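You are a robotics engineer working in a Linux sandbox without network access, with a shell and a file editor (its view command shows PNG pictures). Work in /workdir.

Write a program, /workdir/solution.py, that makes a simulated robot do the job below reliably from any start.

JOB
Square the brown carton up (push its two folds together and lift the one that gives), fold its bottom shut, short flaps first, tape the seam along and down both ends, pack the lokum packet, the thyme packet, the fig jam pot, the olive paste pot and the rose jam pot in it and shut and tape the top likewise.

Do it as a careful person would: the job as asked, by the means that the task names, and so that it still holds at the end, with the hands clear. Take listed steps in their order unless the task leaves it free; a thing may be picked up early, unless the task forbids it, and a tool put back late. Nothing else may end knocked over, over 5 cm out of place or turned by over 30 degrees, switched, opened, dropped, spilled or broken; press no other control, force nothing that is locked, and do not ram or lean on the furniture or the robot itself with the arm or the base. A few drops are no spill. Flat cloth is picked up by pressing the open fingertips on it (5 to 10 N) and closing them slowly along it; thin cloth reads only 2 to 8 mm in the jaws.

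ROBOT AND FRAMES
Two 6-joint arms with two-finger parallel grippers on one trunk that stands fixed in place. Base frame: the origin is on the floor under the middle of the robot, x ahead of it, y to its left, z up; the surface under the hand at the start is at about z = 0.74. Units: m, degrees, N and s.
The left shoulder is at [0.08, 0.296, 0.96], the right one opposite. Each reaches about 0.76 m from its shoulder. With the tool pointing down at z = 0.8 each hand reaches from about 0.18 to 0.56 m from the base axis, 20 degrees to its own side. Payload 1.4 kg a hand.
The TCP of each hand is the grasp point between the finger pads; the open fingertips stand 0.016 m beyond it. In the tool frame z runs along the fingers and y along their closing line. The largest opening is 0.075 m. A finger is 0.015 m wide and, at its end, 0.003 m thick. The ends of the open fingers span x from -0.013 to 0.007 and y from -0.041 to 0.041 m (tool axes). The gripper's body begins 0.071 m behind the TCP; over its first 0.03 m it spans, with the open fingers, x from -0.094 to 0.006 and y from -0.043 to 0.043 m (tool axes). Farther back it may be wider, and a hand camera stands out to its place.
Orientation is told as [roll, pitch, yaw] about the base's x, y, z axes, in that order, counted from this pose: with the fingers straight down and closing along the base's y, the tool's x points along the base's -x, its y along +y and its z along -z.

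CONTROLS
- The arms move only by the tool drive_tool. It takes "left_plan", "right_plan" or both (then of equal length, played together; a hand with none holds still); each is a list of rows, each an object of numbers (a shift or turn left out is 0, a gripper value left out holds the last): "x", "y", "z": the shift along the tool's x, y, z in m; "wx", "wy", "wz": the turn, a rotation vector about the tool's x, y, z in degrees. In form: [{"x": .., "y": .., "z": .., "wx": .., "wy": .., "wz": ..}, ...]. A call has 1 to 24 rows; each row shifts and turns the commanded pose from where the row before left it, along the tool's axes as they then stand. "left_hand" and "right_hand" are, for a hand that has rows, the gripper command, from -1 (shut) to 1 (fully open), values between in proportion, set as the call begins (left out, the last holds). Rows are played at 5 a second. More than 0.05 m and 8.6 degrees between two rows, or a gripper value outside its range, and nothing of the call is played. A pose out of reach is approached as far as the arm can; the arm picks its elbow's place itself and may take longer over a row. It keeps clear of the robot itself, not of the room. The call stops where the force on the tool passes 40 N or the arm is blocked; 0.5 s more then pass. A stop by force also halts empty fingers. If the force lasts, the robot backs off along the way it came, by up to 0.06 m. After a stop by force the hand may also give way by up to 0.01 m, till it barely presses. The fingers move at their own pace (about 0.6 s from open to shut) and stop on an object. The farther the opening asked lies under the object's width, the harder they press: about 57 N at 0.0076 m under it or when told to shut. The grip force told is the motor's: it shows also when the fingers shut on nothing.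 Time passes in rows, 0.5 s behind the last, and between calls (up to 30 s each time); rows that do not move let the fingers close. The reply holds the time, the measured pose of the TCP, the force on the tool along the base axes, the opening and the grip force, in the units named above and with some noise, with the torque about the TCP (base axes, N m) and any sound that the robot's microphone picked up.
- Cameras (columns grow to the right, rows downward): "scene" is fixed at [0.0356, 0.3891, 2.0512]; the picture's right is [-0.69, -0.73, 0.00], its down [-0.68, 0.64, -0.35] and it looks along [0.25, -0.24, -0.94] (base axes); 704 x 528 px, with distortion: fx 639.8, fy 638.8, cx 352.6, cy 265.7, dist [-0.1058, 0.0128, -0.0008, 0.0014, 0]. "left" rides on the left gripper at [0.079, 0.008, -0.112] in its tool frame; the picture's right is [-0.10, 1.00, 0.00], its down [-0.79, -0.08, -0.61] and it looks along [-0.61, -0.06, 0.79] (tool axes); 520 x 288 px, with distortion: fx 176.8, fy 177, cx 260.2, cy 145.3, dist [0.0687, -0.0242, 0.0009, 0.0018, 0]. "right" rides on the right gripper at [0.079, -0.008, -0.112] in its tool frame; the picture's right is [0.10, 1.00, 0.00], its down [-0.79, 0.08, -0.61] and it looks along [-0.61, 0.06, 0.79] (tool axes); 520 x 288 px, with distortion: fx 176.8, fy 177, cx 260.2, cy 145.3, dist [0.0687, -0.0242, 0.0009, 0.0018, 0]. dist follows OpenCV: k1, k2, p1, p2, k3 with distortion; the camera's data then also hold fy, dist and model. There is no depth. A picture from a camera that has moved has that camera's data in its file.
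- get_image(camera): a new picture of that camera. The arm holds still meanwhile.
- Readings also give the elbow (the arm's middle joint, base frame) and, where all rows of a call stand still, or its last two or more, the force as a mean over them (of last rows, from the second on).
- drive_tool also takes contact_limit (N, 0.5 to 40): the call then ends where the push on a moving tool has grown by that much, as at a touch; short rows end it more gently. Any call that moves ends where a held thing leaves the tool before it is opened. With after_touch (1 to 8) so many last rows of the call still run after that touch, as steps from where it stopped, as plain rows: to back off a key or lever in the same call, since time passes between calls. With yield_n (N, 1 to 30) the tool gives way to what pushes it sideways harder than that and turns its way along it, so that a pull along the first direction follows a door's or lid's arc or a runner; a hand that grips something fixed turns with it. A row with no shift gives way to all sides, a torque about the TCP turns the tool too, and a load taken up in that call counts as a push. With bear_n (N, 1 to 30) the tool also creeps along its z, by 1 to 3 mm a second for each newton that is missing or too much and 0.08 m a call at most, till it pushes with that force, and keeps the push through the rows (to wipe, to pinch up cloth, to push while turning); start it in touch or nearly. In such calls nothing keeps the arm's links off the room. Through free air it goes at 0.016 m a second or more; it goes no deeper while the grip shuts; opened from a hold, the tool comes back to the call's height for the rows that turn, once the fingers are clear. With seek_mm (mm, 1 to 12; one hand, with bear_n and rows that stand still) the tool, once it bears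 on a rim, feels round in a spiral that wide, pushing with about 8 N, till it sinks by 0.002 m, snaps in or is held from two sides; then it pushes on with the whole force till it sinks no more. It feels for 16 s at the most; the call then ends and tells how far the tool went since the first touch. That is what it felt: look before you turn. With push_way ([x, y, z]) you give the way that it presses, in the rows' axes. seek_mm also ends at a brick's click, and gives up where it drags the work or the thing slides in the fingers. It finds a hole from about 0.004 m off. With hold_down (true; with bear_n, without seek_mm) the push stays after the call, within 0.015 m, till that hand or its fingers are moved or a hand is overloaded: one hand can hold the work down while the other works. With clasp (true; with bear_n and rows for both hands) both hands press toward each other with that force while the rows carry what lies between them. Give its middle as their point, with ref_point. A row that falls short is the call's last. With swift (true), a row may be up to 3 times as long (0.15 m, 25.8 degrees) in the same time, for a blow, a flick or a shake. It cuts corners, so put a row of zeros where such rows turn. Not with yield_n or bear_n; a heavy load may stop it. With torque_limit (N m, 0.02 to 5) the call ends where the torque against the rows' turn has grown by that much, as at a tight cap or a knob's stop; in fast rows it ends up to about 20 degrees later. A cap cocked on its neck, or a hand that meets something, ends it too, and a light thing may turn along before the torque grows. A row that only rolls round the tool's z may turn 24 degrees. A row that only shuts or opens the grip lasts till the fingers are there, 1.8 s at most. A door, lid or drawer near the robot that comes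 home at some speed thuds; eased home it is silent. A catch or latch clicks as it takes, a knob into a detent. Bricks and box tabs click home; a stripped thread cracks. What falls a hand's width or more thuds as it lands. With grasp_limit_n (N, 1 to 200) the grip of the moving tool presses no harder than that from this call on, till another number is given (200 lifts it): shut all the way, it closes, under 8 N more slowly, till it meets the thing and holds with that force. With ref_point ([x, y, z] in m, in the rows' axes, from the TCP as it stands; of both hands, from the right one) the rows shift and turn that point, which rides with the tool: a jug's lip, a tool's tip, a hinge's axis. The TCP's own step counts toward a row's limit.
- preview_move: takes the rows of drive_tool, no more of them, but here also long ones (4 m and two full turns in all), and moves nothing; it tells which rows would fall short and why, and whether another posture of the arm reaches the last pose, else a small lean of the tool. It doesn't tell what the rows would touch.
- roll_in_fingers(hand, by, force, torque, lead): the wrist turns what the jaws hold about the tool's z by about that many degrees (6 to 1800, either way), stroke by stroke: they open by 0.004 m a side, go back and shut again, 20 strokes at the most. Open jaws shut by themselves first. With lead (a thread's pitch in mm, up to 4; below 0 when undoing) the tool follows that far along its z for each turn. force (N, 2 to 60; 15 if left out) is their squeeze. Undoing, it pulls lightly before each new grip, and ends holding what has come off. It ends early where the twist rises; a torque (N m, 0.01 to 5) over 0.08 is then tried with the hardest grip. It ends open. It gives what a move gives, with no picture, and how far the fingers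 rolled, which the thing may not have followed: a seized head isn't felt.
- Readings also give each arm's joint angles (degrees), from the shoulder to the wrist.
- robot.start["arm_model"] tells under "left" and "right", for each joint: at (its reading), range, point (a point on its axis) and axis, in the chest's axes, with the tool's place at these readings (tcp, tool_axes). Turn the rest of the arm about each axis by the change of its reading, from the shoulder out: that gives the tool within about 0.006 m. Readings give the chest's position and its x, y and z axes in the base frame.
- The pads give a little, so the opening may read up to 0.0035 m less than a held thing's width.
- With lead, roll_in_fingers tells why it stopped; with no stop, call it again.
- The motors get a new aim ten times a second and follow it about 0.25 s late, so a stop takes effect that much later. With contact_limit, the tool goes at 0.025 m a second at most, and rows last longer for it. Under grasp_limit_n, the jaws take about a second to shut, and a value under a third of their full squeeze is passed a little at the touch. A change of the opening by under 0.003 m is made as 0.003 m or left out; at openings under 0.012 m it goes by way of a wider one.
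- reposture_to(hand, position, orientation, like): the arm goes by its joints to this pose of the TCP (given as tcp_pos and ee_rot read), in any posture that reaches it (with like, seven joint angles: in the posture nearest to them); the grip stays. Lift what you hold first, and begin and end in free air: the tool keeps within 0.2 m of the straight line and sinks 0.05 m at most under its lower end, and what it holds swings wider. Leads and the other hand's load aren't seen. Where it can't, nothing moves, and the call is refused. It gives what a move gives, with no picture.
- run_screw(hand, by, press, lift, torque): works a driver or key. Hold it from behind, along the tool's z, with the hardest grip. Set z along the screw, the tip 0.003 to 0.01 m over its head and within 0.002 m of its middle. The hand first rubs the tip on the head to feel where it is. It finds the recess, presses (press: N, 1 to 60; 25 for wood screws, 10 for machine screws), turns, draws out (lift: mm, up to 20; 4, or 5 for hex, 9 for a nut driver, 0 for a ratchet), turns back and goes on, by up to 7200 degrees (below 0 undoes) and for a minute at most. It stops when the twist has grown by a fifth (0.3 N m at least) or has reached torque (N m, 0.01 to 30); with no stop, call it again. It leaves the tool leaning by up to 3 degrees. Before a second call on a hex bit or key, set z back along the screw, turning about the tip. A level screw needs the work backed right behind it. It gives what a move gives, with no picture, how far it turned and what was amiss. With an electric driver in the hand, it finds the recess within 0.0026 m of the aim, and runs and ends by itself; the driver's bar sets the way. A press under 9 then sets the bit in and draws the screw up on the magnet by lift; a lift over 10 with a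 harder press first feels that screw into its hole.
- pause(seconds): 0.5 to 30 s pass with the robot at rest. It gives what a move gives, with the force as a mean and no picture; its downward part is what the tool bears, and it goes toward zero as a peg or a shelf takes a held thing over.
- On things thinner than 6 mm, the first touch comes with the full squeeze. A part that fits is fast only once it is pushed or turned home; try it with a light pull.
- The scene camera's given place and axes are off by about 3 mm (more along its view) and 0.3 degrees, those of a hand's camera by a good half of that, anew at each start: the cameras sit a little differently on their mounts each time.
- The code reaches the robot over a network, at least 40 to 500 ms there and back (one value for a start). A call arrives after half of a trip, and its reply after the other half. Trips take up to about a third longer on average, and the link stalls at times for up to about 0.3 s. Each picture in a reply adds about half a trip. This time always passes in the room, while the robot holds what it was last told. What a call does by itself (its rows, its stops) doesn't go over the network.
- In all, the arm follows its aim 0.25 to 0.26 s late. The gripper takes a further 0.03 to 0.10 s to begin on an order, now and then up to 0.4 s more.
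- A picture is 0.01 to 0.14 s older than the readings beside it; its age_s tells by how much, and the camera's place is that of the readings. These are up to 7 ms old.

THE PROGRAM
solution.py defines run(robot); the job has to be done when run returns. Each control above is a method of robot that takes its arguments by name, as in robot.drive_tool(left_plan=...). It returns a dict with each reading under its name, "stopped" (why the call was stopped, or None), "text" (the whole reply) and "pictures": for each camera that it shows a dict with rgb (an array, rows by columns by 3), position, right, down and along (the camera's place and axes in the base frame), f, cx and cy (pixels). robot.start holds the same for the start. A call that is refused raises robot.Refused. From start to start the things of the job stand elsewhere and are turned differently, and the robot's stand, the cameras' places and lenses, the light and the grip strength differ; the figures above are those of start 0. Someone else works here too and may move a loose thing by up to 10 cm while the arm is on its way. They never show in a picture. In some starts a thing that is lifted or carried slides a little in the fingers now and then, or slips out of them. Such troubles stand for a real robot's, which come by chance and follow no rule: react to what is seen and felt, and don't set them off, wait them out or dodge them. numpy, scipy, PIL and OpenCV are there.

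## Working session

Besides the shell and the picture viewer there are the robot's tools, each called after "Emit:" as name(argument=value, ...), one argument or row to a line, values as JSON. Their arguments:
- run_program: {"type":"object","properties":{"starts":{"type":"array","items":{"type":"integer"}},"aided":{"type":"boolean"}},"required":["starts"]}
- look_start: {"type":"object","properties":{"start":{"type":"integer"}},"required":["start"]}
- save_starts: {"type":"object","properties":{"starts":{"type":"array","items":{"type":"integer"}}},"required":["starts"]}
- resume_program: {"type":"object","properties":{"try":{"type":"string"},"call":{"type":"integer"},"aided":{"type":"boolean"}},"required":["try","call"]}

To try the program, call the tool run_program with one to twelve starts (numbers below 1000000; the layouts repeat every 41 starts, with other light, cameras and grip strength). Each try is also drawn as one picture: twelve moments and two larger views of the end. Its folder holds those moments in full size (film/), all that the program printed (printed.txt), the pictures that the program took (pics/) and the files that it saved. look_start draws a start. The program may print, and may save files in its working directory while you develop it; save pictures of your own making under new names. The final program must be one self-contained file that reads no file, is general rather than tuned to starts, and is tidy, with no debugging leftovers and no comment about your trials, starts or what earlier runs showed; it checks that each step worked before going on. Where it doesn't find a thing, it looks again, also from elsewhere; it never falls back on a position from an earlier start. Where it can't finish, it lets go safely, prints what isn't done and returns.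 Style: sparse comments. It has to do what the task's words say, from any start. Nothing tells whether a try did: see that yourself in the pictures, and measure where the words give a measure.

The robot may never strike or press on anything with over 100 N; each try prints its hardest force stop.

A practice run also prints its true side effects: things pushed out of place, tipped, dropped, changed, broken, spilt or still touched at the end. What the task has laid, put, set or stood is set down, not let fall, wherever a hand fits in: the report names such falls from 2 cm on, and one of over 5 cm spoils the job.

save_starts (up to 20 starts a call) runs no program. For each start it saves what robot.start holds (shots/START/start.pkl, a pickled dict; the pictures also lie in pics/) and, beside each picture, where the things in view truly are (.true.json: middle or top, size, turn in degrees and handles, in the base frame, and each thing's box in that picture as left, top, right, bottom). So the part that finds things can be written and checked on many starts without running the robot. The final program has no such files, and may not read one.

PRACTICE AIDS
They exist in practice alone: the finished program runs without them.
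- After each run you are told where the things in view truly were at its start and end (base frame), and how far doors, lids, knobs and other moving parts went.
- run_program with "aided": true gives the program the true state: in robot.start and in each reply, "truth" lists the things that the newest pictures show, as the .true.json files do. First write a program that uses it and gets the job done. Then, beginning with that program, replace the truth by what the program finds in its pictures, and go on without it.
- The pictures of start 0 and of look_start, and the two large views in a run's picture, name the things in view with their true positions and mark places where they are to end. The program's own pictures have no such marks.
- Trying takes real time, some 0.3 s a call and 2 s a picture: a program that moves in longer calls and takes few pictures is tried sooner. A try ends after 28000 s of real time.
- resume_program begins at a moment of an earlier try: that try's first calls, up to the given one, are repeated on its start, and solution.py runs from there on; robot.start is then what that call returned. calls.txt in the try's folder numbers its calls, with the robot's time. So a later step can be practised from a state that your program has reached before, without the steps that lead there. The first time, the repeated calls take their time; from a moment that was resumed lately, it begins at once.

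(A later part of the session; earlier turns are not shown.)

Emit:
run_program(
  starts=[14,4,32,20,16,19,2,8,23,12],
  aided=true,
)

```text
start 14: the program ran to its end; ended at 141 s after 68 calls; force stops 0; side effects: none; picture: runs/055_start14/film.png
truly, at the start (base frame, m): brown carton middle [0.526, -0.293, 0.742], turned -82.0 degrees; lokum packet middle [0.568, -0.061, 0.759], turned 88.0 degrees; brown carton inside top [0.482, -0.299, 0.813], turned -82.0 degrees; thyme packet middle [0.571, 0.059, 0.761], turned 88.0 degrees; fig jam pot middle [0.489, -0.089, 0.765], turned 88.0 degrees; olive paste pot middle [0.491, -0.009, 0.765], turned 88.0 degrees; rose jam pot middle [0.494, 0.071, 0.765], turned 88.0 degrees; brown carton left bottom flap middle [0.44, -0.274, 0.748], turned to 0.0 degrees (shut 90.0, open 0.0); brown carton front bottom flap middle [0.44, -0.305, 0.742], turned to 0.0 degrees (shut 90.0, open 0.0); brown carton left wall middle [0.522, -0.263, 0.748], turned to 2.0 degrees (shut 90.0, open 0.0); brown carton back bottom flap middle [0.46, -0.443, 0.751], turned to 0.0 degrees (shut 90.0, open 0.0); brown carton left top flap middle [0.604, -0.252, 0.748], turned to 0.0 degrees (shut 90.0, open 0.0); brown carton back wall middle [0.545, -0.431, 0.751], turned to 178.0 degrees (shut 90.0, open 0.0); brown carton front top flap middle [0.612, -0.281, 0.742], turned to 0.0 degrees (shut 90.0, open 0.0); cream gift tray middle [0.53, 0.005, 0.746], turned 88.0 degrees
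truly, at the end (base frame, m): brown carton middle [0.526, -0.293, 0.742], turned -82.0 degrees; lokum packet middle [0.568, -0.061, 0.759], turned 88.0 degrees; brown carton inside top [0.482, -0.299, 0.813], turned -82.0 degrees; thyme packet middle [0.571, 0.059, 0.761], turned 88.0 degrees; fig jam pot middle [0.489, -0.089, 0.765], turned 88.0 degrees; olive paste pot middle [0.491, -0.009, 0.765], turned 88.0 degrees; rose jam pot middle [0.494, 0.071, 0.765], turned 88.0 degrees; cream gift tray middle [0.53, 0.005, 0.746], turned 88.0 degrees; brown carton left bottom flap middle [0.44, -0.274, 0.748], turned to 0.0 degrees (shut 90.0, open 0.0); brown carton left wall middle [0.522, -0.263, 0.748], turned to 2.0 degrees (shut 90.0, open 0.0)
truly, parts that move: brown carton left bottom flap turns from 90 (shut) to 0 (open) degrees: 0 at the start, 0 to 0 on the way, 0 at the end; brown carton front bottom flap turns from 90 (shut) to 0 (open) degrees: 0 at the start, 0 to 0 on the way, 0 at the end; brown carton left wall turns from 90 (shut) to 0 (open) degrees: 2 at the start, 2 to 2 on the way, 2 at the end; brown carton back bottom flap turns from 90 (shut) to 0 (open) degrees: 0 at the start, 0 to 0 on the way, 0 at the end; brown carton left top flap turns from 90 (shut) to 0 (open) degrees: 0 at the start, 0 to 0 on the way, 0 at the end; brown carton back wall turns from 90 (shut) to 0 (open) degrees: 178 at the start, 178 to 178 on the way, 178 at the end; brown carton front top flap turns from 90 (shut) to 0 (open) degrees: 0 at the start, 0 to 0 on the way, 0 at the end; brown carton right bottom flap turns from 90 (shut) to 0 (open) degrees: -0 at the start, -0 to -0 on the way, -0 at the end
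EXC Trouble('the left arm is stopped on its way')

start 4: the program ran to its end; ended at 147 s after 71 calls; force stops 0; side effects: none; picture: runs/055_start4/film.png
truly, at the start (base frame, m): brown carton middle [0.388, -0.052, 0.742], turned -106.0 degrees; lokum packet middle [0.401, 0.393, 0.759], turned -75.0 degrees; brown carton inside top [0.345, -0.039, 0.813], turned -106.0 degrees; thyme packet middle [0.432, 0.277, 0.761], turned -75.0 degrees; fig jam pot middle [0.469, 0.442, 0.765], turned -75.0 degrees; olive paste pot middle [0.489, 0.365, 0.765], turned -75.0 degrees; rose jam pot middle [0.51, 0.288, 0.765], turned -75.0 degrees; brown carton left bottom flap middle [0.317, 0.0, 0.748], turned to 0.0 degrees (shut 90.0, open 0.0); brown carton front bottom flap middle [0.305, -0.027, 0.742], turned to 0.0 degrees (shut 90.0, open 0.0); brown carton left wall middle [0.397, -0.023, 0.748], turned to 2.0 degrees (shut 90.0, open 0.0); brown carton back bottom flap middle [0.266, -0.162, 0.751], turned to 0.0 degrees (shut 90.0, open 0.0); brown carton right bottom flap middle [0.261, -0.192, 0.744], turned to -0.0 degrees (shut 90.0, open 0.0); brown carton back wall middle [0.349, -0.186, 0.751], turned to 178.0 degrees (shut 90.0, open 0.0); brown carton left top flap middle [0.476, -0.046, 0.748], turned to 0.0 degrees (shut 90.0, open 0.0); brown carton front top flap middle [0.471, -0.076, 0.742], turned to 0.0 degrees (shut 90.0, open 0.0); brown carton right wall middle [0.34, -0.215, 0.744], turned to 2.0 degrees (shut 90.0, open 0.0)
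truly, at the end (base frame, m): brown carton middle [0.388, -0.052, 0.742], turned -106.0 degrees; lokum packet middle [0.401, 0.393, 0.759], turned -75.0 degrees; brown carton inside top [0.345, -0.039, 0.813], turned -106.0 degrees; thyme packet middle [0.432, 0.277, 0.761], turned -75.0 degrees; fig jam pot middle [0.469, 0.442, 0.765], turned -75.0 degrees; olive paste pot middle [0.489, 0.365, 0.765], turned -75.0 degrees; rose jam pot middle [0.51, 0.288, 0.765], turned -75.0 degrees; brown carton right wall middle [0.34, -0.215, 0.744], turned to 2.0 degrees (shut 90.0, open 0.0); brown carton left bottom flap middle [0.317, 0.0, 0.748], turned to 0.0 degrees (shut 90.0, open 0.0); brown carton right bottom flap middle [0.261, -0.192, 0.744], turned to -0.0 degrees (shut 90.0, open 0.0); brown carton left wall middle [0.397, -0.023, 0.748], turned to 2.0 degrees (shut 90.0, open 0.0); brown carton back wall middle [0.349, -0.186, 0.751], turned to 178.0 degrees (shut 90.0, open 0.0); red tape gun middle [0.413, -0.438, 0.769], turned -4.0 degrees; brown carton back bottom flap middle [0.266, -0.162, 0.751], turned to 0.0 degrees (shut 90.0, open 0.0); brown carton right top flap middle [0.419, -0.238, 0.744], turned to -0.0 degrees (shut 90.0, open 0.0); brown carton front bottom flap middle [0.305, -0.027, 0.742], turned to 0.0 degrees (shut 90.0, open 0.0)
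truly, parts that move: brown carton left bottom flap turns from 90 (shut) to 0 (open) degrees: 0 at the start, 0 to 0 on the way, 0 at the end; brown carton front bottom flap turns from 90 (shut) to 0 (open) degrees: 0 at the start, 0 to 0 on the way, 0 at the end; brown carton left wall turns from 90 (shut) to 0 (open) degrees: 2 at the start, 2 to 2 on the way, 2 at the end; brown carton back bottom flap turns from 90 (shut) to 0 (open) degrees: 0 at the start, 0 to 0 on the way, 0 at the end; brown carton right bottom flap turns from 90 (shut) to 0 (open) degrees: -0 at the start, -0 to -0 on the way, -0 at the end; brown carton back wall turns from 90 (shut) to 0 (open) degrees: 178 at the start, 178 to 178 on the way, 178 at the end; brown carton left top flap turns from 90 (shut) to 0 (open) degrees: 0 at the start, 0 to 0 on the way, 0 at the end; brown carton front top flap turns from 90 (shut) to 0 (open) degrees: 0 at the start, 0 to 0 on the way, 0 at the end
EXC Trouble('the right arm finds no free way')

start 32: the program ran to its end; ended at 138 s after 73 calls; force stops 0; side effects: none; picture: runs/055_start32/film.png
truly, at the start (base frame, m): brown carton middle [0.513, -0.304, 0.742], turned -124.0 degrees; lokum packet middle [0.663, 0.159, 0.759], turned 159.0 degrees; brown carton inside top [0.476, -0.279, 0.813], turned -124.0 degrees; thyme packet middle [0.551, 0.201, 0.761], turned 159.0 degrees; fig jam pot middle [0.664, 0.075, 0.765], turned 159.0 degrees; olive paste pot middle [0.589, 0.103, 0.765], turned 159.0 degrees; rose jam pot middle [0.514, 0.131, 0.765], turned 159.0 degrees; brown carton left bottom flap middle [0.461, -0.233, 0.748], turned to 0.0 degrees (shut 90.0, open 0.0); brown carton front bottom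 flap middle [0.441, -0.256, 0.742], turned to 0.0 degrees (shut 90.0, open 0.0); brown carton back bottom flap middle [0.363, -0.372, 0.751], turned to 0.0 degrees (shut 90.0, open 0.0); brown carton left wall middle [0.529, -0.279, 0.748], turned to 2.0 degrees (shut 90.0, open 0.0); brown carton right bottom flap middle [0.349, -0.399, 0.744], turned to -0.0 degrees (shut 90.0, open 0.0); brown carton back wall middle [0.434, -0.42, 0.751], turned to 178.0 degrees (shut 90.0, open 0.0); brown carton right wall middle [0.417, -0.445, 0.744], turned to 2.0 degrees (shut 90.0, open 0.0); brown carton left top flap middle [0.598, -0.326, 0.748], turned to 0.0 degrees (shut 90.0, open 0.0); brown carton front top flap middle [0.584, -0.353, 0.742], turned to 0.0 degrees (shut 90.0, open 0.0)
truly, at the end (base frame, m): lokum packet middle [0.663, 0.159, 0.759], turned 159.0 degrees; brown carton inside top [0.476, -0.279, 0.813], turned -124.0 degrees; thyme packet middle [0.551, 0.201, 0.761], turned 159.0 degrees; fig jam pot middle [0.664, 0.075, 0.765], turned 159.0 degrees; olive paste pot middle [0.589, 0.103, 0.765], turned 159.0 degrees; rose jam pot middle [0.514, 0.131, 0.765], turned 159.0 degrees; brown carton right top flap middle [0.486, -0.491, 0.744], turned to -0.0 degrees (shut 90.0, open 0.0); brown carton back top flap middle [0.506, -0.469, 0.751], turned to 0.0 degrees (shut 90.0, open 0.0); brown carton right wall middle [0.417, -0.445, 0.744], turned to 2.0 degrees (shut 90.0, open 0.0); red tape gun middle [0.537, -0.656, 0.769], turned 28.0 degrees; brown carton back wall middle [0.434, -0.42, 0.751], turned to 178.0 degrees (shut 90.0, open 0.0); brown carton right bottom flap middle [0.349, -0.399, 0.744], turned to -0.0 degrees (shut 90.0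, open 0.0); brown carton back bottom flap middle [0.363, -0.372, 0.751], turned to 0.0 degrees (shut 90.0, open 0.0); brown carton front top flap middle [0.584, -0.353, 0.742], turned to 0.0 degrees (shut 90.0, open 0.0); brown carton left top flap middle [0.598, -0.326, 0.748], turned to 0.0 degrees (shut 90.0, open 0.0); brown carton left wall middle [0.529, -0.279, 0.748], turned to 2.0 degrees (shut 90.0, open 0.0)
truly, parts that move: brown carton left bottom flap turns from 90 (shut) to 0 (open) degrees: 0 at the start, 0 to 0 on the way, 0 at the end; brown carton front bottom flap turns from 90 (shut) to 0 (open) degrees: 0 at the start, 0 to 0 on the way, 0 at the end; brown carton back bottom flap turns from 90 (shut) to 0 (open) degrees: 0 at the start, 0 to 0 on the way, 0 at the end; brown carton left wall turns from 90 (shut) to 0 (open) degrees: 2 at the start, 2 to 2 on the way, 2 at the end; brown carton right bottom flap turns from 90 (shut) to 0 (open) degrees: -0 at the start, -0 to -0 on the way, -0 at the end; brown carton back wall turns from 90 (shut) to 0 (open) degrees: 178 at the start, 178 to 178 on the way, 178 at the end; brown carton right wall turns from 90 (shut) to 0 (open) degrees: 2 at the start, 2 to 2 on the way, 2 at the end; brown carton left top flap turns from 90 (shut) to 0 (open) degrees: 0 at the start, 0 to 0 on the way, 0 at the end
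EXC Trouble('the right arm finds no free way')

start 20: the program ran to its end; ended at 142 s after 79 calls; force stops 0; side effects: none; picture: runs/055_start20/film.png
truly, at the start (base frame, m): brown carton middle [0.504, -0.127, 0.742], turned -119.0 degrees; lokum packet middle [0.743, 0.311, 0.759], turned -161.0 degrees; brown carton inside top [0.465, -0.105, 0.813], turned -119.0 degrees; thyme packet middle [0.629, 0.272, 0.761], turned -161.0 degrees; fig jam pot middle [0.796, 0.247, 0.765], turned -161.0 degrees; olive paste pot middle [0.721, 0.221, 0.765], turned -161.0 degrees; rose jam pot middle [0.645, 0.195, 0.765], turned -161.0 degrees; brown carton back bottom flap middle [0.361, -0.208, 0.751], turned to 0.0 degrees (shut 90.0, open 0.0); brown carton front bottom flap middle [0.428, -0.085, 0.742], turned to 0.0 degrees (shut 90.0, open 0.0); brown carton right bottom flap middle [0.351, -0.237, 0.744], turned to -0.0 degrees (shut 90.0, open 0.0); brown carton left bottom flap middle [0.446, -0.061, 0.748], turned to 0.0 degrees (shut 90.0, open 0.0); brown carton back wall middle [0.437, -0.25, 0.751], turned to 178.0 degrees (shut 90.0, open 0.0); brown carton right wall middle [0.423, -0.276, 0.744], turned to 2.0 degrees (shut 90.0, open 0.0); brown carton left wall middle [0.519, -0.1, 0.748], turned to 2.0 degrees (shut 90.0, open 0.0); brown carton back top flap middle [0.513, -0.291, 0.751], turned to 0.0 degrees (shut 90.0, open 0.0); brown carton right top flap middle [0.495, -0.315, 0.744], turned to -0.0 degrees (shut 90.0, open 0.0)
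truly, at the end (base frame, m): brown carton middle [0.504, -0.127, 0.742], turned -119.0 degrees; lokum packet middle [0.743, 0.311, 0.759], turned -161.0 degrees; brown carton inside top [0.465, -0.105, 0.813], turned -119.0 degrees; thyme packet middle [0.629, 0.272, 0.761], turned -161.0 degrees; fig jam pot middle [0.796, 0.247, 0.765], turned -161.0 degrees; olive paste pot middle [0.721, 0.221, 0.765], turned -161.0 degrees; rose jam pot middle [0.645, 0.195, 0.765], turned -161.0 degrees; brown carton front bottom flap middle [0.428, -0.085, 0.742], turned to 0.0 degrees (shut 90.0, open 0.0); brown carton left bottom flap middle [0.446, -0.061, 0.748], turned to 0.0 degrees (shut 90.0, open 0.0); brown carton back bottom flap middle [0.361, -0.208, 0.751], turned to 0.0 degrees (shut 90.0, open 0.0); brown carton left wall middle [0.519, -0.1, 0.748], turned to 2.0 degrees (shut 90.0, open 0.0); brown carton right bottom flap middle [0.351, -0.237, 0.744], turned to -0.0 degrees (shut 90.0, open 0.0); brown carton back wall middle [0.437, -0.25, 0.751], turned to 178.0 degrees (shut 90.0, open 0.0); brown carton right wall middle [0.423, -0.276, 0.744], turned to 2.0 degrees (shut 90.0, open 0.0); cream gift tray middle [0.694, 0.252, 0.746], turned -161.0 degrees; brown carton left top flap middle [0.591, -0.14, 0.748], turned to 0.0 degrees (shut 90.0, open 0.0)
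truly, parts that move: brown carton back bottom flap turns from 90 (shut) to 0 (open) degrees: 0 at the start, 0 to 0 on the way, 0 at the end; brown carton front bottom flap turns from 90 (shut) to 0 (open) degrees: 0 at the start, 0 to 0 on the way, 0 at the end; brown carton right bottom flap turns from 90 (shut) to 0 (open) degrees: -0 at the start, -0 to -0 on the way, -0 at the end; brown carton left bottom flap turns from 90 (shut) to 0 (open) degrees: 0 at the start, 0 to 0 on the way, 0 at the end; brown carton back wall turns from 90 (shut) to 0 (open) degrees: 178 at the start, 178 to 178 on the way, 178 at the end; brown carton right wall turns from 90 (shut) to 0 (open) degrees: 2 at the start, 2 to 2 on the way, 2 at the end; brown carton left wall turns from 90 (shut) to 0 (open) degrees: 2 at the start, 2 to 2 on the way, 2 at the end; brown carton back top flap turns from 90 (shut) to 0 (open) degrees: 0 at the start, 0 to 0 on the way, 0 at the end

start 16: the program ran to its end; ended at 130 s after 71 calls; force stops 0; side effects: none; picture: runs/055_start16/film.png
truly, at the start (base frame, m): lokum packet middle [0.437, 0.18, 0.759], turned -94.0 degrees; brown carton inside top [0.499, -0.207, 0.813], turned -175.0 degrees; thyme packet middle [0.429, 0.06, 0.761], turned -94.0 degrees; fig jam pot middle [0.517, 0.205, 0.765], turned -94.0 degrees; olive paste pot middle [0.512, 0.125, 0.765], turned -94.0 degrees; rose jam pot middle [0.507, 0.045, 0.765], turned -94.0 degrees; brown carton back bottom flap middle [0.356, -0.177, 0.751], turned to 0.0 degrees (shut 90.0, open 0.0); brown carton right bottom flap middle [0.327, -0.184, 0.744], turned to -0.0 degrees (shut 90.0, open 0.0); brown carton back wall middle [0.364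, -0.263, 0.751], turned to 178.0 degrees (shut 90.0, open 0.0); brown carton back top flap middle [0.371, -0.349, 0.751], turned to 0.0 degrees (shut 90.0, open 0.0); brown carton front bottom flap middle [0.496, -0.165, 0.742], turned to 0.0 degrees (shut 90.0, open 0.0); brown carton left bottom flap middle [0.526, -0.167, 0.748], turned to 0.0 degrees (shut 90.0, open 0.0); brown carton left wall middle [0.533, -0.249, 0.748], turned to 2.0 degrees (shut 90.0, open 0.0); brown carton front top flap middle [0.511, -0.337, 0.742], turned to 0.0 degrees (shut 90.0, open 0.0); brown carton left top flap middle [0.54, -0.331, 0.748], turned to 0.0 degrees (shut 90.0, open 0.0); cream gift tray middle [0.473, 0.112, 0.746], turned -94.0 degrees
truly, at the end (base frame, m): lokum packet middle [0.437, 0.18, 0.759], turned -94.0 degrees; brown carton inside top [0.499, -0.207, 0.813], turned -175.0 degrees; thyme packet middle [0.429, 0.06, 0.761], turned -94.0 degrees; fig jam pot middle [0.517, 0.205, 0.765], turned -94.0 degrees; olive paste pot middle [0.512, 0.125, 0.765], turned -94.0 degrees; rose jam pot middle [0.507, 0.045, 0.765], turned -94.0 degrees; red tape gun middle [0.465, -0.622, 0.769], turned 6.0 degrees; cream gift tray middle [0.473, 0.112, 0.746], turned -94.0 degrees; brown carton back bottom flap middle [0.356, -0.177, 0.751], turned to 0.0 degrees (shut 90.0, open 0.0); brown carton right bottom flap middle [0.327, -0.184, 0.744], turned to -0.0 degrees (shut 90.0, open 0.0); brown carton back top flap middle [0.371, -0.349, 0.751], turned to 0.0 degrees (shut 90.0, open 0.0); brown carton front bottom flap middle [0.496, -0.165, 0.742], turned to 0.0 degrees (shut 90.0, open 0.0); brown carton left bottom flap middle [0.526, -0.167, 0.748],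 turned to 0.0 degrees (shut 90.0, open 0.0); brown carton back wall middle [0.364, -0.263, 0.751], turned to 178.0 degrees (shut 90.0, open 0.0); brown carton front top flap middle [0.511, -0.337, 0.742], turned to 0.0 degrees (shut 90.0, open 0.0); brown carton left top flap middle [0.54, -0.331, 0.748], turned to 0.0 degrees (shut 90.0, open 0.0)
truly, parts that move: brown carton back bottom flap turns from 90 (shut) to 0 (open) degrees: 0 at the start, 0 to 0 on the way, 0 at the end; brown carton right bottom flap turns from 90 (shut) to 0 (open) degrees: -0 at the start, -0 to -0 on the way, -0 at the end; brown carton back wall turns from 90 (shut) to 0 (open) degrees: 178 at the start, 178 to 178 on the way, 178 at the end; brown carton back top flap turns from 90 (shut) to 0 (open) degrees: 0 at the start, 0 to 0 on the way, 0 at the end; brown carton front bottom flap turns from 90 (shut) to 0 (open) degrees: 0 at the start, 0 to 0 on the way, 0 at the end; brown carton left bottom flap turns from 90 (shut) to 0 (open) degrees: 0 at the start, 0 to 0 on the way, 0 at the end; brown carton left wall turns from 90 (shut) to 0 (open) degrees: 2 at the start, 2 to 2 on the way, 2 at the end; brown carton front top flap turns from 90 (shut) to 0 (open) degrees: 0 at the start, 0 to 0 on the way, 0 at the end
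EXC Trouble('the right arm finds no free way')

start 19: the program ran to its end; ended at 143 s after 78 calls; force stops 0; side effects: none; picture: runs/055_start19/film.png
truly, at the start (base frame, m): brown carton middle [0.49, -0.277, 0.742], turned -79.0 degrees; lokum packet middle [0.482, 0.209, 0.759], turned -124.0 degrees; brown carton inside top [0.446, -0.285, 0.813], turned -79.0 degrees; thyme packet middle [0.414, 0.11, 0.761], turned -124.0 degrees; fig jam pot middle [0.563, 0.189, 0.765], turned -124.0 degrees; olive paste pot middle [0.518, 0.123, 0.765], turned -124.0 degrees; rose jam pot middle [0.473, 0.057, 0.765], turned -124.0 degrees; brown carton left bottom flap middle [0.403, -0.263, 0.748], turned to 0.0 degrees (shut 90.0, open 0.0); brown carton front bottom flap middle [0.405, -0.293, 0.742], turned to 0.0 degrees (shut 90.0, open 0.0); brown carton left wall middle [0.484, -0.247, 0.748], turned to 2.0 degrees (shut 90.0, open 0.0); brown carton back bottom flap middle [0.431, -0.43, 0.751], turned to 0.0 degrees (shut 90.0, open 0.0); brown carton left top flap middle [0.565, -0.232, 0.748], turned to 0.0 degrees (shut 90.0, open 0.0); brown carton front top flap middle [0.574, -0.26, 0.742], turned to 0.0 degrees (shut 90.0, open 0.0); brown carton back wall middle [0.516, -0.414, 0.751], turned to 178.0 degrees (shut 90.0, open 0.0); cream gift tray middle [0.478, 0.132, 0.746], turned -124.0 degrees; brown carton back top flap middle [0.601, -0.398, 0.751], turned to 0.0 degrees (shut 90.0, open 0.0)
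truly, at the end (base frame, m): brown carton middle [0.49, -0.277, 0.742], turned -79.0 degrees; lokum packet middle [0.482, 0.209, 0.759], turned -124.0 degrees; brown carton inside top [0.446, -0.285, 0.813], turned -79.0 degrees; thyme packet middle [0.414, 0.11, 0.761], turned -124.0 degrees; fig jam pot middle [0.563, 0.189, 0.765], turned -124.0 degrees; olive paste pot middle [0.518, 0.123, 0.765], turned -124.0 degrees; rose jam pot middle [0.473, 0.057, 0.765], turned -124.0 degrees; brown carton left bottom flap middle [0.403, -0.263, 0.748], turned to 0.0 degrees (shut 90.0, open 0.0); brown carton left wall middle [0.484, -0.247, 0.748], turned to 2.0 degrees (shut 90.0, open 0.0); brown carton front bottom flap middle [0.405, -0.293, 0.742], turned to 0.0 degrees (shut 90.0, open 0.0); brown carton left top flap middle [0.565, -0.232, 0.748], turned to 0.0 degrees (shut 90.0, open 0.0); cream gift tray middle [0.478, 0.132, 0.746], turned -124.0 degrees; brown carton front top flap middle [0.574, -0.26, 0.742], turned to 0.0 degrees (shut 90.0, open 0.0); brown carton back bottom flap middle [0.431, -0.43, 0.751], turned to 0.0 degrees (shut 90.0, open 0.0); brown carton back wall middle [0.516, -0.414, 0.751], turned to 178.0 degrees (shut 90.0, open 0.0); brown carton back top flap middle [0.601, -0.398, 0.751], turned to 0.0 degrees (shut 90.0, open 0.0)
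truly, parts that move: brown carton left bottom flap turns from 90 (shut) to 0 (open) degrees: 0 at the start, 0 to 0 on the way, 0 at the end; brown carton front bottom flap turns from 90 (shut) to 0 (open) degrees: 0 at the start, 0 to 0 on the way, 0 at the end; brown carton left wall turns from 90 (shut) to 0 (open) degrees: 2 at the start, 2 to 2 on the way, 2 at the end; brown carton back bottom flap turns from 90 (shut) to 0 (open) degrees: 0 at the start, 0 to 0 on the way, 0 at the end; brown carton left top flap turns from 90 (shut) to 0 (open) degrees: 0 at the start, 0 to 0 on the way, 0 at the end; brown carton front top flap turns from 90 (shut) to 0 (open) degrees: 0 at the start, 0 to 0 on the way, 0 at the end; brown carton back wall turns from 90 (shut) to 0 (open) degrees: 178 at the start, 178 to 178 on the way, 178 at the end; brown carton back top flap turns from 90 (shut) to 0 (open) degrees: 0 at the start, 0 to 0 on the way, 0 at the end

start 2: the program ran to its end; ended at 158 s after 76 calls; force stops 0; side effects: none; picture: runs/055_start2/film.png
truly, at the start (base frame, m): brown carton middle [0.449, -0.208, 0.742], turned -71.0 degrees; lokum packet middle [0.652, 0.232, 0.759], turned -142.0 degrees; brown carton inside top [0.407, -0.222, 0.813], turned -71.0 degrees; thyme packet middle [0.557, 0.159, 0.761], turned -142.0 degrees; fig jam pot middle [0.724, 0.188, 0.765], turned -142.0 degrees; olive paste pot middle [0.66, 0.14, 0.765], turned -142.0 degrees; rose jam pot middle [0.597, 0.091, 0.765], turned -142.0 degrees; brown carton left bottom flap middle [0.361, -0.206, 0.748], turned to 0.0 degrees (shut 90.0, open 0.0); brown carton front bottom flap middle [0.367, -0.236, 0.742], turned to 0.0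 degrees (shut 90.0, open 0.0); brown carton left wall middle [0.439, -0.18, 0.748], turned to 2.0 degrees (shut 90.0, open 0.0); brown carton left top flap middle [0.517, -0.153, 0.748], turned to 0.0 degrees (shut 90.0, open 0.0); brown carton back bottom flap middle [0.413, -0.368, 0.751], turned to 0.0 degrees (shut 90.0, open 0.0); brown carton front top flap middle [0.531, -0.18, 0.742], turned to 0.0 degrees (shut 90.0, open 0.0); brown carton back wall middle [0.494, -0.341, 0.751], turned to 178.0 degrees (shut 90.0, open 0.0); brown carton back top flap middle [0.576, -0.313, 0.751], turned to 0.0 degrees (shut 90.0, open 0.0)
truly, at the end (base frame, m): brown carton middle [0.449, -0.208, 0.742], turned -71.0 degrees; lokum packet middle [0.652, 0.232, 0.759], turned -142.0 degrees; brown carton inside top [0.407, -0.222, 0.813], turned -71.0 degrees; thyme packet middle [0.557, 0.159, 0.761], turned -142.0 degrees; fig jam pot middle [0.724, 0.188, 0.765], turned -142.0 degrees; olive paste pot middle [0.66, 0.14, 0.765], turned -142.0 degrees; rose jam pot middle [0.597, 0.091, 0.765], turned -142.0 degrees; brown carton left bottom flap middle [0.361, -0.206, 0.748], turned to 0.0 degrees (shut 90.0, open 0.0); brown carton left wall middle [0.439, -0.18, 0.748], turned to 2.0 degrees (shut 90.0, open 0.0); brown carton front bottom flap middle [0.367, -0.236, 0.742], turned to 0.0 degrees (shut 90.0, open 0.0); cream gift tray middle [0.625, 0.16, 0.746], turned -142.0 degrees; brown carton left top flap middle [0.517, -0.153, 0.748], turned to 0.0 degrees (shut 90.0, open 0.0); brown carton front top flap middle [0.531, -0.18, 0.742], turned to 0.0 degrees (shut 90.0, open 0.0); brown carton back bottom flap middle [0.413, -0.368, 0.751], turned to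 0.0 degrees (shut 90.0, open 0.0); brown carton back wall middle [0.494, -0.341, 0.751], turned to 178.0 degrees (shut 90.0, open 0.0); brown carton back top flap middle [0.576, -0.313, 0.751], turned to 0.0 degrees (shut 90.0, open 0.0)
truly, parts that move: brown carton left bottom flap turns from 90 (shut) to 0 (open) degrees: 0 at the start, 0 to 0 on the way, 0 at the end; brown carton front bottom flap turns from 90 (shut) to 0 (open) degrees: 0 at the start, 0 to 0 on the way, 0 at the end; brown carton left wall turns from 90 (shut) to 0 (open) degrees: 2 at the start, 2 to 2 on the way, 2 at the end; brown carton left top flap turns from 90 (shut) to 0 (open) degrees: 0 at the start, 0 to 0 on the way, 0 at the end; brown carton back bottom flap turns from 90 (shut) to 0 (open) degrees: 0 at the start, 0 to 0 on the way, 0 at the end; brown carton front top flap turns from 90 (shut) to 0 (open) degrees: 0 at the start, 0 to 0 on the way, 0 at the end; brown carton back wall turns from 90 (shut) to 0 (open) degrees: 178 at the start, 178 to 178 on the way, 178 at the end; brown carton back top flap turns from 90 (shut) to 0 (open) degrees: 0 at the start, 0 to 0 on the way, 0 at the end

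start 8: the program ran to its end; ended at 92 s after 62 calls; force stops 0; side effects: none; picture: runs/055_start8/film.png
truly, at the start (base frame, m): brown carton middle [0.303, -0.123, 0.742], turned -87.0 degrees; lokum packet middle [0.338, 0.137, 0.759], turned 19.0 degrees; brown carton inside top [0.258, -0.125, 0.813], turned -87.0 degrees; thyme packet middle [0.452, 0.176, 0.761], turned 19.0 degrees; fig jam pot middle [0.285, 0.201, 0.765], turned 19.0 degrees; olive paste pot middle [0.36, 0.227, 0.765], turned 19.0 degrees; rose jam pot middle [0.436, 0.253, 0.765], turned 19.0 degrees; cream gift tray middle [0.387, 0.196, 0.746], turned 19.0 degrees; brown carton left wall middle [0.301, -0.093, 0.748], turned to 2.0 degrees (shut 90.0, open 0.0); brown carton left top flap middle [0.383, -0.088, 0.748], turned to 0.0 degrees (shut 90.0, open 0.0); brown carton front top flap middle [0.389, -0.118, 0.742], turned to 0.0 degrees (shut 90.0, open 0.0); brown carton left bottom flap middle [0.219, -0.097, 0.748], turned to 0.0 degrees (shut 90.0, open 0.0); brown carton front bottom flap middle [0.216, -0.128, 0.742], turned to 0.0 degrees (shut 90.0, open 0.0); brown carton back wall middle [0.31, -0.262, 0.751], turned to 178.0 degrees (shut 90.0, open 0.0); brown carton back top flap middle [0.397, -0.257, 0.751], turned to 0.0 degrees (shut 90.0, open 0.0); brown carton back bottom flap middle [0.224, -0.267, 0.751], turned to 0.0 degrees (shut 90.0, open 0.0)
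truly, at the end (base frame, m): brown carton middle [0.303, -0.123, 0.742], turned -87.0 degrees; lokum packet middle [0.338, 0.137, 0.759], turned 19.0 degrees; brown carton inside top [0.258, -0.125, 0.813], turned -87.0 degrees; thyme packet middle [0.452, 0.176, 0.761], turned 19.0 degrees; fig jam pot middle [0.285, 0.201, 0.765], turned 19.0 degrees; olive paste pot middle [0.36, 0.227, 0.765], turned 19.0 degrees; rose jam pot middle [0.436, 0.253, 0.765], turned 19.0 degrees; cream gift tray middle [0.387, 0.196, 0.746], turned 19.0 degrees; red tape gun middle [0.386, -0.514, 0.769], turned 11.0 degrees; brown carton right bottom flap middle [0.23, -0.297, 0.744], turned to -0.0 degrees (shut 90.0, open 0.0); brown carton back bottom flap middle [0.224, -0.267, 0.751], turned to 0.0 degrees (shut 90.0, open 0.0); small orange t-shirt middle [0.756, 0.323, 0.772], its own corners (two of the hem, then the upper outer ends) [[0.76, 0.244, 0.741], [0.752, 0.316, 0.741], [0.854, 0.372, 0.741], [0.679, 0.268, 0.741]], the middle of its top edge [0.778, 0.407, 0.745], 20% lying open; brown carton back wall middle [0.31, -0.262, 0.751], turned to 178.0 degrees (shut 90.0, open 0.0); brown carton back top flap middle [0.397, -0.257, 0.751], turned to 0.0 degrees (shut 90.0, open 0.0)
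truly, parts that move: brown carton left wall turns from 90 (shut) to 0 (open) degrees: 2 at the start, 2 to 2 on the way, 2 at the end; brown carton left top flap turns from 90 (shut) to 0 (open) degrees: 0 at the start, 0 to 0 on the way, 0 at the end; brown carton front top flap turns from 90 (shut) to 0 (open) degrees: 0 at the start, 0 to 0 on the way, 0 at the end; brown carton left bottom flap turns from 90 (shut) to 0 (open) degrees: 0 at the start, 0 to 0 on the way, 0 at the end; brown carton front bottom flap turns from 90 (shut) to 0 (open) degrees: 0 at the start, 0 to 0 on the way, 0 at the end; brown carton back wall turns from 90 (shut) to 0 (open) degrees: 178 at the start, 178 to 178 on the way, 178 at the end; brown carton back top flap turns from 90 (shut) to 0 (open) degrees: 0 at the start, 0 to 0 on the way, 0 at the end; brown carton back bottom flap turns from 90 (shut) to 0 (open) degrees: 0 at the start, 0 to 0 on the way, 0 at the end
EXC ValueError('min() iterable argument is empty')

start 23: the program ran to its end; ended at 146 s after 78 calls; force stops 0; side effects: none; picture: runs/055_start23/film.png
truly, at the start (base frame, m): brown carton middle [0.502, -0.218, 0.742], turned -105.0 degrees; lokum packet middle [0.583, 0.041, 0.759], turned 101.0 degrees; brown carton inside top [0.459, -0.207, 0.813], turned -105.0 degrees; thyme packet middle [0.56, 0.159, 0.761], turned 101.0 degrees; fig jam pot middle [0.512, -0.003, 0.765], turned 101.0 degrees; olive paste pot middle [0.497, 0.075, 0.765], turned 101.0 degrees; rose jam pot middle [0.482, 0.154, 0.765], turned 101.0 degrees; brown carton left bottom flap middle [0.43, -0.168, 0.748], turned to 0.0 degrees (shut 90.0, open 0.0); brown carton front bottom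 flap middle [0.419, -0.196, 0.742], turned to 0.0 degrees (shut 90.0, open 0.0); brown carton back bottom flap middle [0.382, -0.331, 0.751], turned to 0.0 degrees (shut 90.0, open 0.0); brown carton left wall middle [0.51, -0.189, 0.748], turned to 2.0 degrees (shut 90.0, open 0.0); brown carton back wall middle [0.466, -0.353, 0.751], turned to 178.0 degrees (shut 90.0, open 0.0); brown carton left top flap middle [0.59, -0.21, 0.748], turned to 0.0 degrees (shut 90.0, open 0.0); brown carton front top flap middle [0.586, -0.241, 0.742], turned to 0.0 degrees (shut 90.0, open 0.0); brown carton back top flap middle [0.549, -0.376, 0.751], turned to 0.0 degrees (shut 90.0, open 0.0); cream gift tray middle [0.531, 0.097, 0.746], turned 101.0 degrees
truly, at the end (base frame, m): brown carton middle [0.502, -0.218, 0.742], turned -105.0 degrees; lokum packet middle [0.583, 0.041, 0.759], turned 101.0 degrees; brown carton inside top [0.459, -0.207, 0.813], turned -105.0 degrees; thyme packet middle [0.56, 0.159, 0.761], turned 101.0 degrees; fig jam pot middle [0.512, -0.003, 0.765], turned 101.0 degrees; olive paste pot middle [0.497, 0.075, 0.765], turned 101.0 degrees; rose jam pot middle [0.482, 0.154, 0.765], turned 101.0 degrees; brown carton left bottom flap middle [0.43, -0.168, 0.748], turned to 0.0 degrees (shut 90.0, open 0.0); brown carton front bottom flap middle [0.419, -0.196, 0.742], turned to 0.0 degrees (shut 90.0, open 0.0); cream gift tray middle [0.531, 0.097, 0.746], turned 101.0 degrees; brown carton left wall middle [0.51, -0.189, 0.748], turned to 2.0 degrees (shut 90.0, open 0.0); brown carton back bottom flap middle [0.382, -0.331, 0.751], turned to 0.0 degrees (shut 90.0, open 0.0); brown carton left top flap middle [0.59, -0.21, 0.748],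 turned to 0.0 degrees (shut 90.0, open 0.0); brown carton front top flap middle [0.586, -0.241, 0.742], turned to 0.0 degrees (shut 90.0, open 0.0); brown carton right bottom flap middle [0.378, -0.361, 0.744], turned to -0.0 degrees (shut 90.0, open 0.0); brown carton back wall middle [0.466, -0.353, 0.751], turned to 178.0 degrees (shut 90.0, open 0.0)
truly, parts that move: brown carton left bottom flap turns from 90 (shut) to 0 (open) degrees: 0 at the start, 0 to 0 on the way, 0 at the end; brown carton front bottom flap turns from 90 (shut) to 0 (open) degrees: 0 at the start, 0 to 0 on the way, 0 at the end; brown carton back bottom flap turns from 90 (shut) to 0 (open) degrees: 0 at the start, 0 to 0 on the way, 0 at the end; brown carton left wall turns from 90 (shut) to 0 (open) degrees: 2 at the start, 2 to 2 on the way, 2 at the end; brown carton back wall turns from 90 (shut) to 0 (open) degrees: 178 at the start, 178 to 178 on the way, 178 at the end; brown carton left top flap turns from 90 (shut) to 0 (open) degrees: 0 at the start, 0 to 0 on the way, 0 at the end; brown carton front top flap turns from 90 (shut) to 0 (open) degrees: 0 at the start, 0 to 0 on the way, 0 at the end; brown carton back top flap turns from 90 (shut) to 0 (open) degrees: 0 at the start, 0 to 0 on the way, 0 at the end

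start 12: the program ran to its end; ended at 8 s after 5 calls; force stops 0; side effects: none; picture: runs/055_start12/film.png
truly, at the start (base frame, m): brown carton middle [0.509, -0.209, 0.742], turned -113.0 degrees; lokum packet middle [0.566, 0.074, 0.759], turned 22.0 degrees; brown carton inside top [0.468, -0.192, 0.813], turned -113.0 degrees; thyme packet middle [0.677, 0.118, 0.761], turned 22.0 degrees; fig jam pot middle [0.509, 0.135, 0.765], turned 22.0 degrees; olive paste pot middle [0.583, 0.165, 0.765], turned 22.0 degrees; rose jam pot middle [0.658, 0.194, 0.765], turned 22.0 degrees; brown carton front bottom flap middle [0.429, -0.176, 0.742], turned to 0.0 degrees (shut 90.0, open 0.0); brown carton left bottom flap middle [0.444, -0.15, 0.748], turned to 0.0 degrees (shut 90.0, open 0.0); brown carton back bottom flap middle [0.375, -0.305, 0.751], turned to 0.0 degrees (shut 90.0, open 0.0); brown carton left wall middle [0.52, -0.182, 0.748], turned to 2.0 degrees (shut 90.0, open 0.0); brown carton right bottom flap middle [0.367, -0.334, 0.744], turned to -0.0 degrees (shut 90.0, open 0.0); brown carton back wall middle [0.455, -0.338, 0.751], turned to 178.0 degrees (shut 90.0, open 0.0); brown carton right wall middle [0.443, -0.366, 0.744], turned to 2.0 degrees (shut 90.0, open 0.0); brown carton left top flap middle [0.596, -0.213, 0.748], turned to 0.0 degrees (shut 90.0, open 0.0); brown carton front top flap middle [0.588, -0.243, 0.742], turned to 0.0 degrees (shut 90.0, open 0.0)
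truly, at the end (base frame, m): lokum packet middle [0.566, 0.074, 0.759], turned 22.0 degrees; fig jam pot middle [0.509, 0.135, 0.765], turned 22.0 degrees; olive paste pot middle [0.583, 0.165, 0.765], turned 22.0 degrees; brown carton right bottom flap middle [0.367, -0.334, 0.744], turned to -0.0 degrees (shut 90.0, open 0.0); brown carton right wall middle [0.443, -0.366, 0.744], turned to 2.0 degrees (shut 90.0, open 0.0); brown carton back bottom flap middle [0.375, -0.305, 0.751], turned to 0.0 degrees (shut 90.0, open 0.0); brown carton back wall middle [0.455, -0.338, 0.751], turned to 178.0 degrees (shut 90.0, open 0.0); brown carton right top flap middle [0.519, -0.398, 0.744], turned to -0.0 degrees (shut 90.0, open 0.0); brown carton back top flap middle [0.534, -0.372, 0.751], turned to 0.0 degrees (shut 90.0, open 0.0)
truly, parts that move: brown carton front bottom flap turns from 90 (shut) to 0 (open) degrees: 0 at the start, 0 to 0 on the way, 0 at the end; brown carton left bottom flap turns from 90 (shut) to 0 (open) degrees: 0 at the start, 0 to 0 on the way, 0 at the end; brown carton back bottom flap turns from 90 (shut) to 0 (open) degrees: 0 at the start, 0 to 0 on the way, 0 at the end; brown carton left wall turns from 90 (shut) to 0 (open) degrees: 2 at the start, 2 to 2 on the way, 2 at the end; brown carton right bottom flap turns from 90 (shut) to 0 (open) degrees: -0 at the start, -0 to -0 on the way, -0 at the end; brown carton back wall turns from 90 (shut) to 0 (open) degrees: 178 at the start, 178 to 178 on the way, 178 at the end; brown carton right wall turns from 90 (shut) to 0 (open) degrees: 2 at the start, 2 to 2 on the way, 2 at the end; brown carton left top flap turns from 90 (shut) to 0 (open) degrees: 0 at the start,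 0 to 0 on the way, 0 at the end
EXC ValueError('attempt to get argmax of an empty sequence')
```

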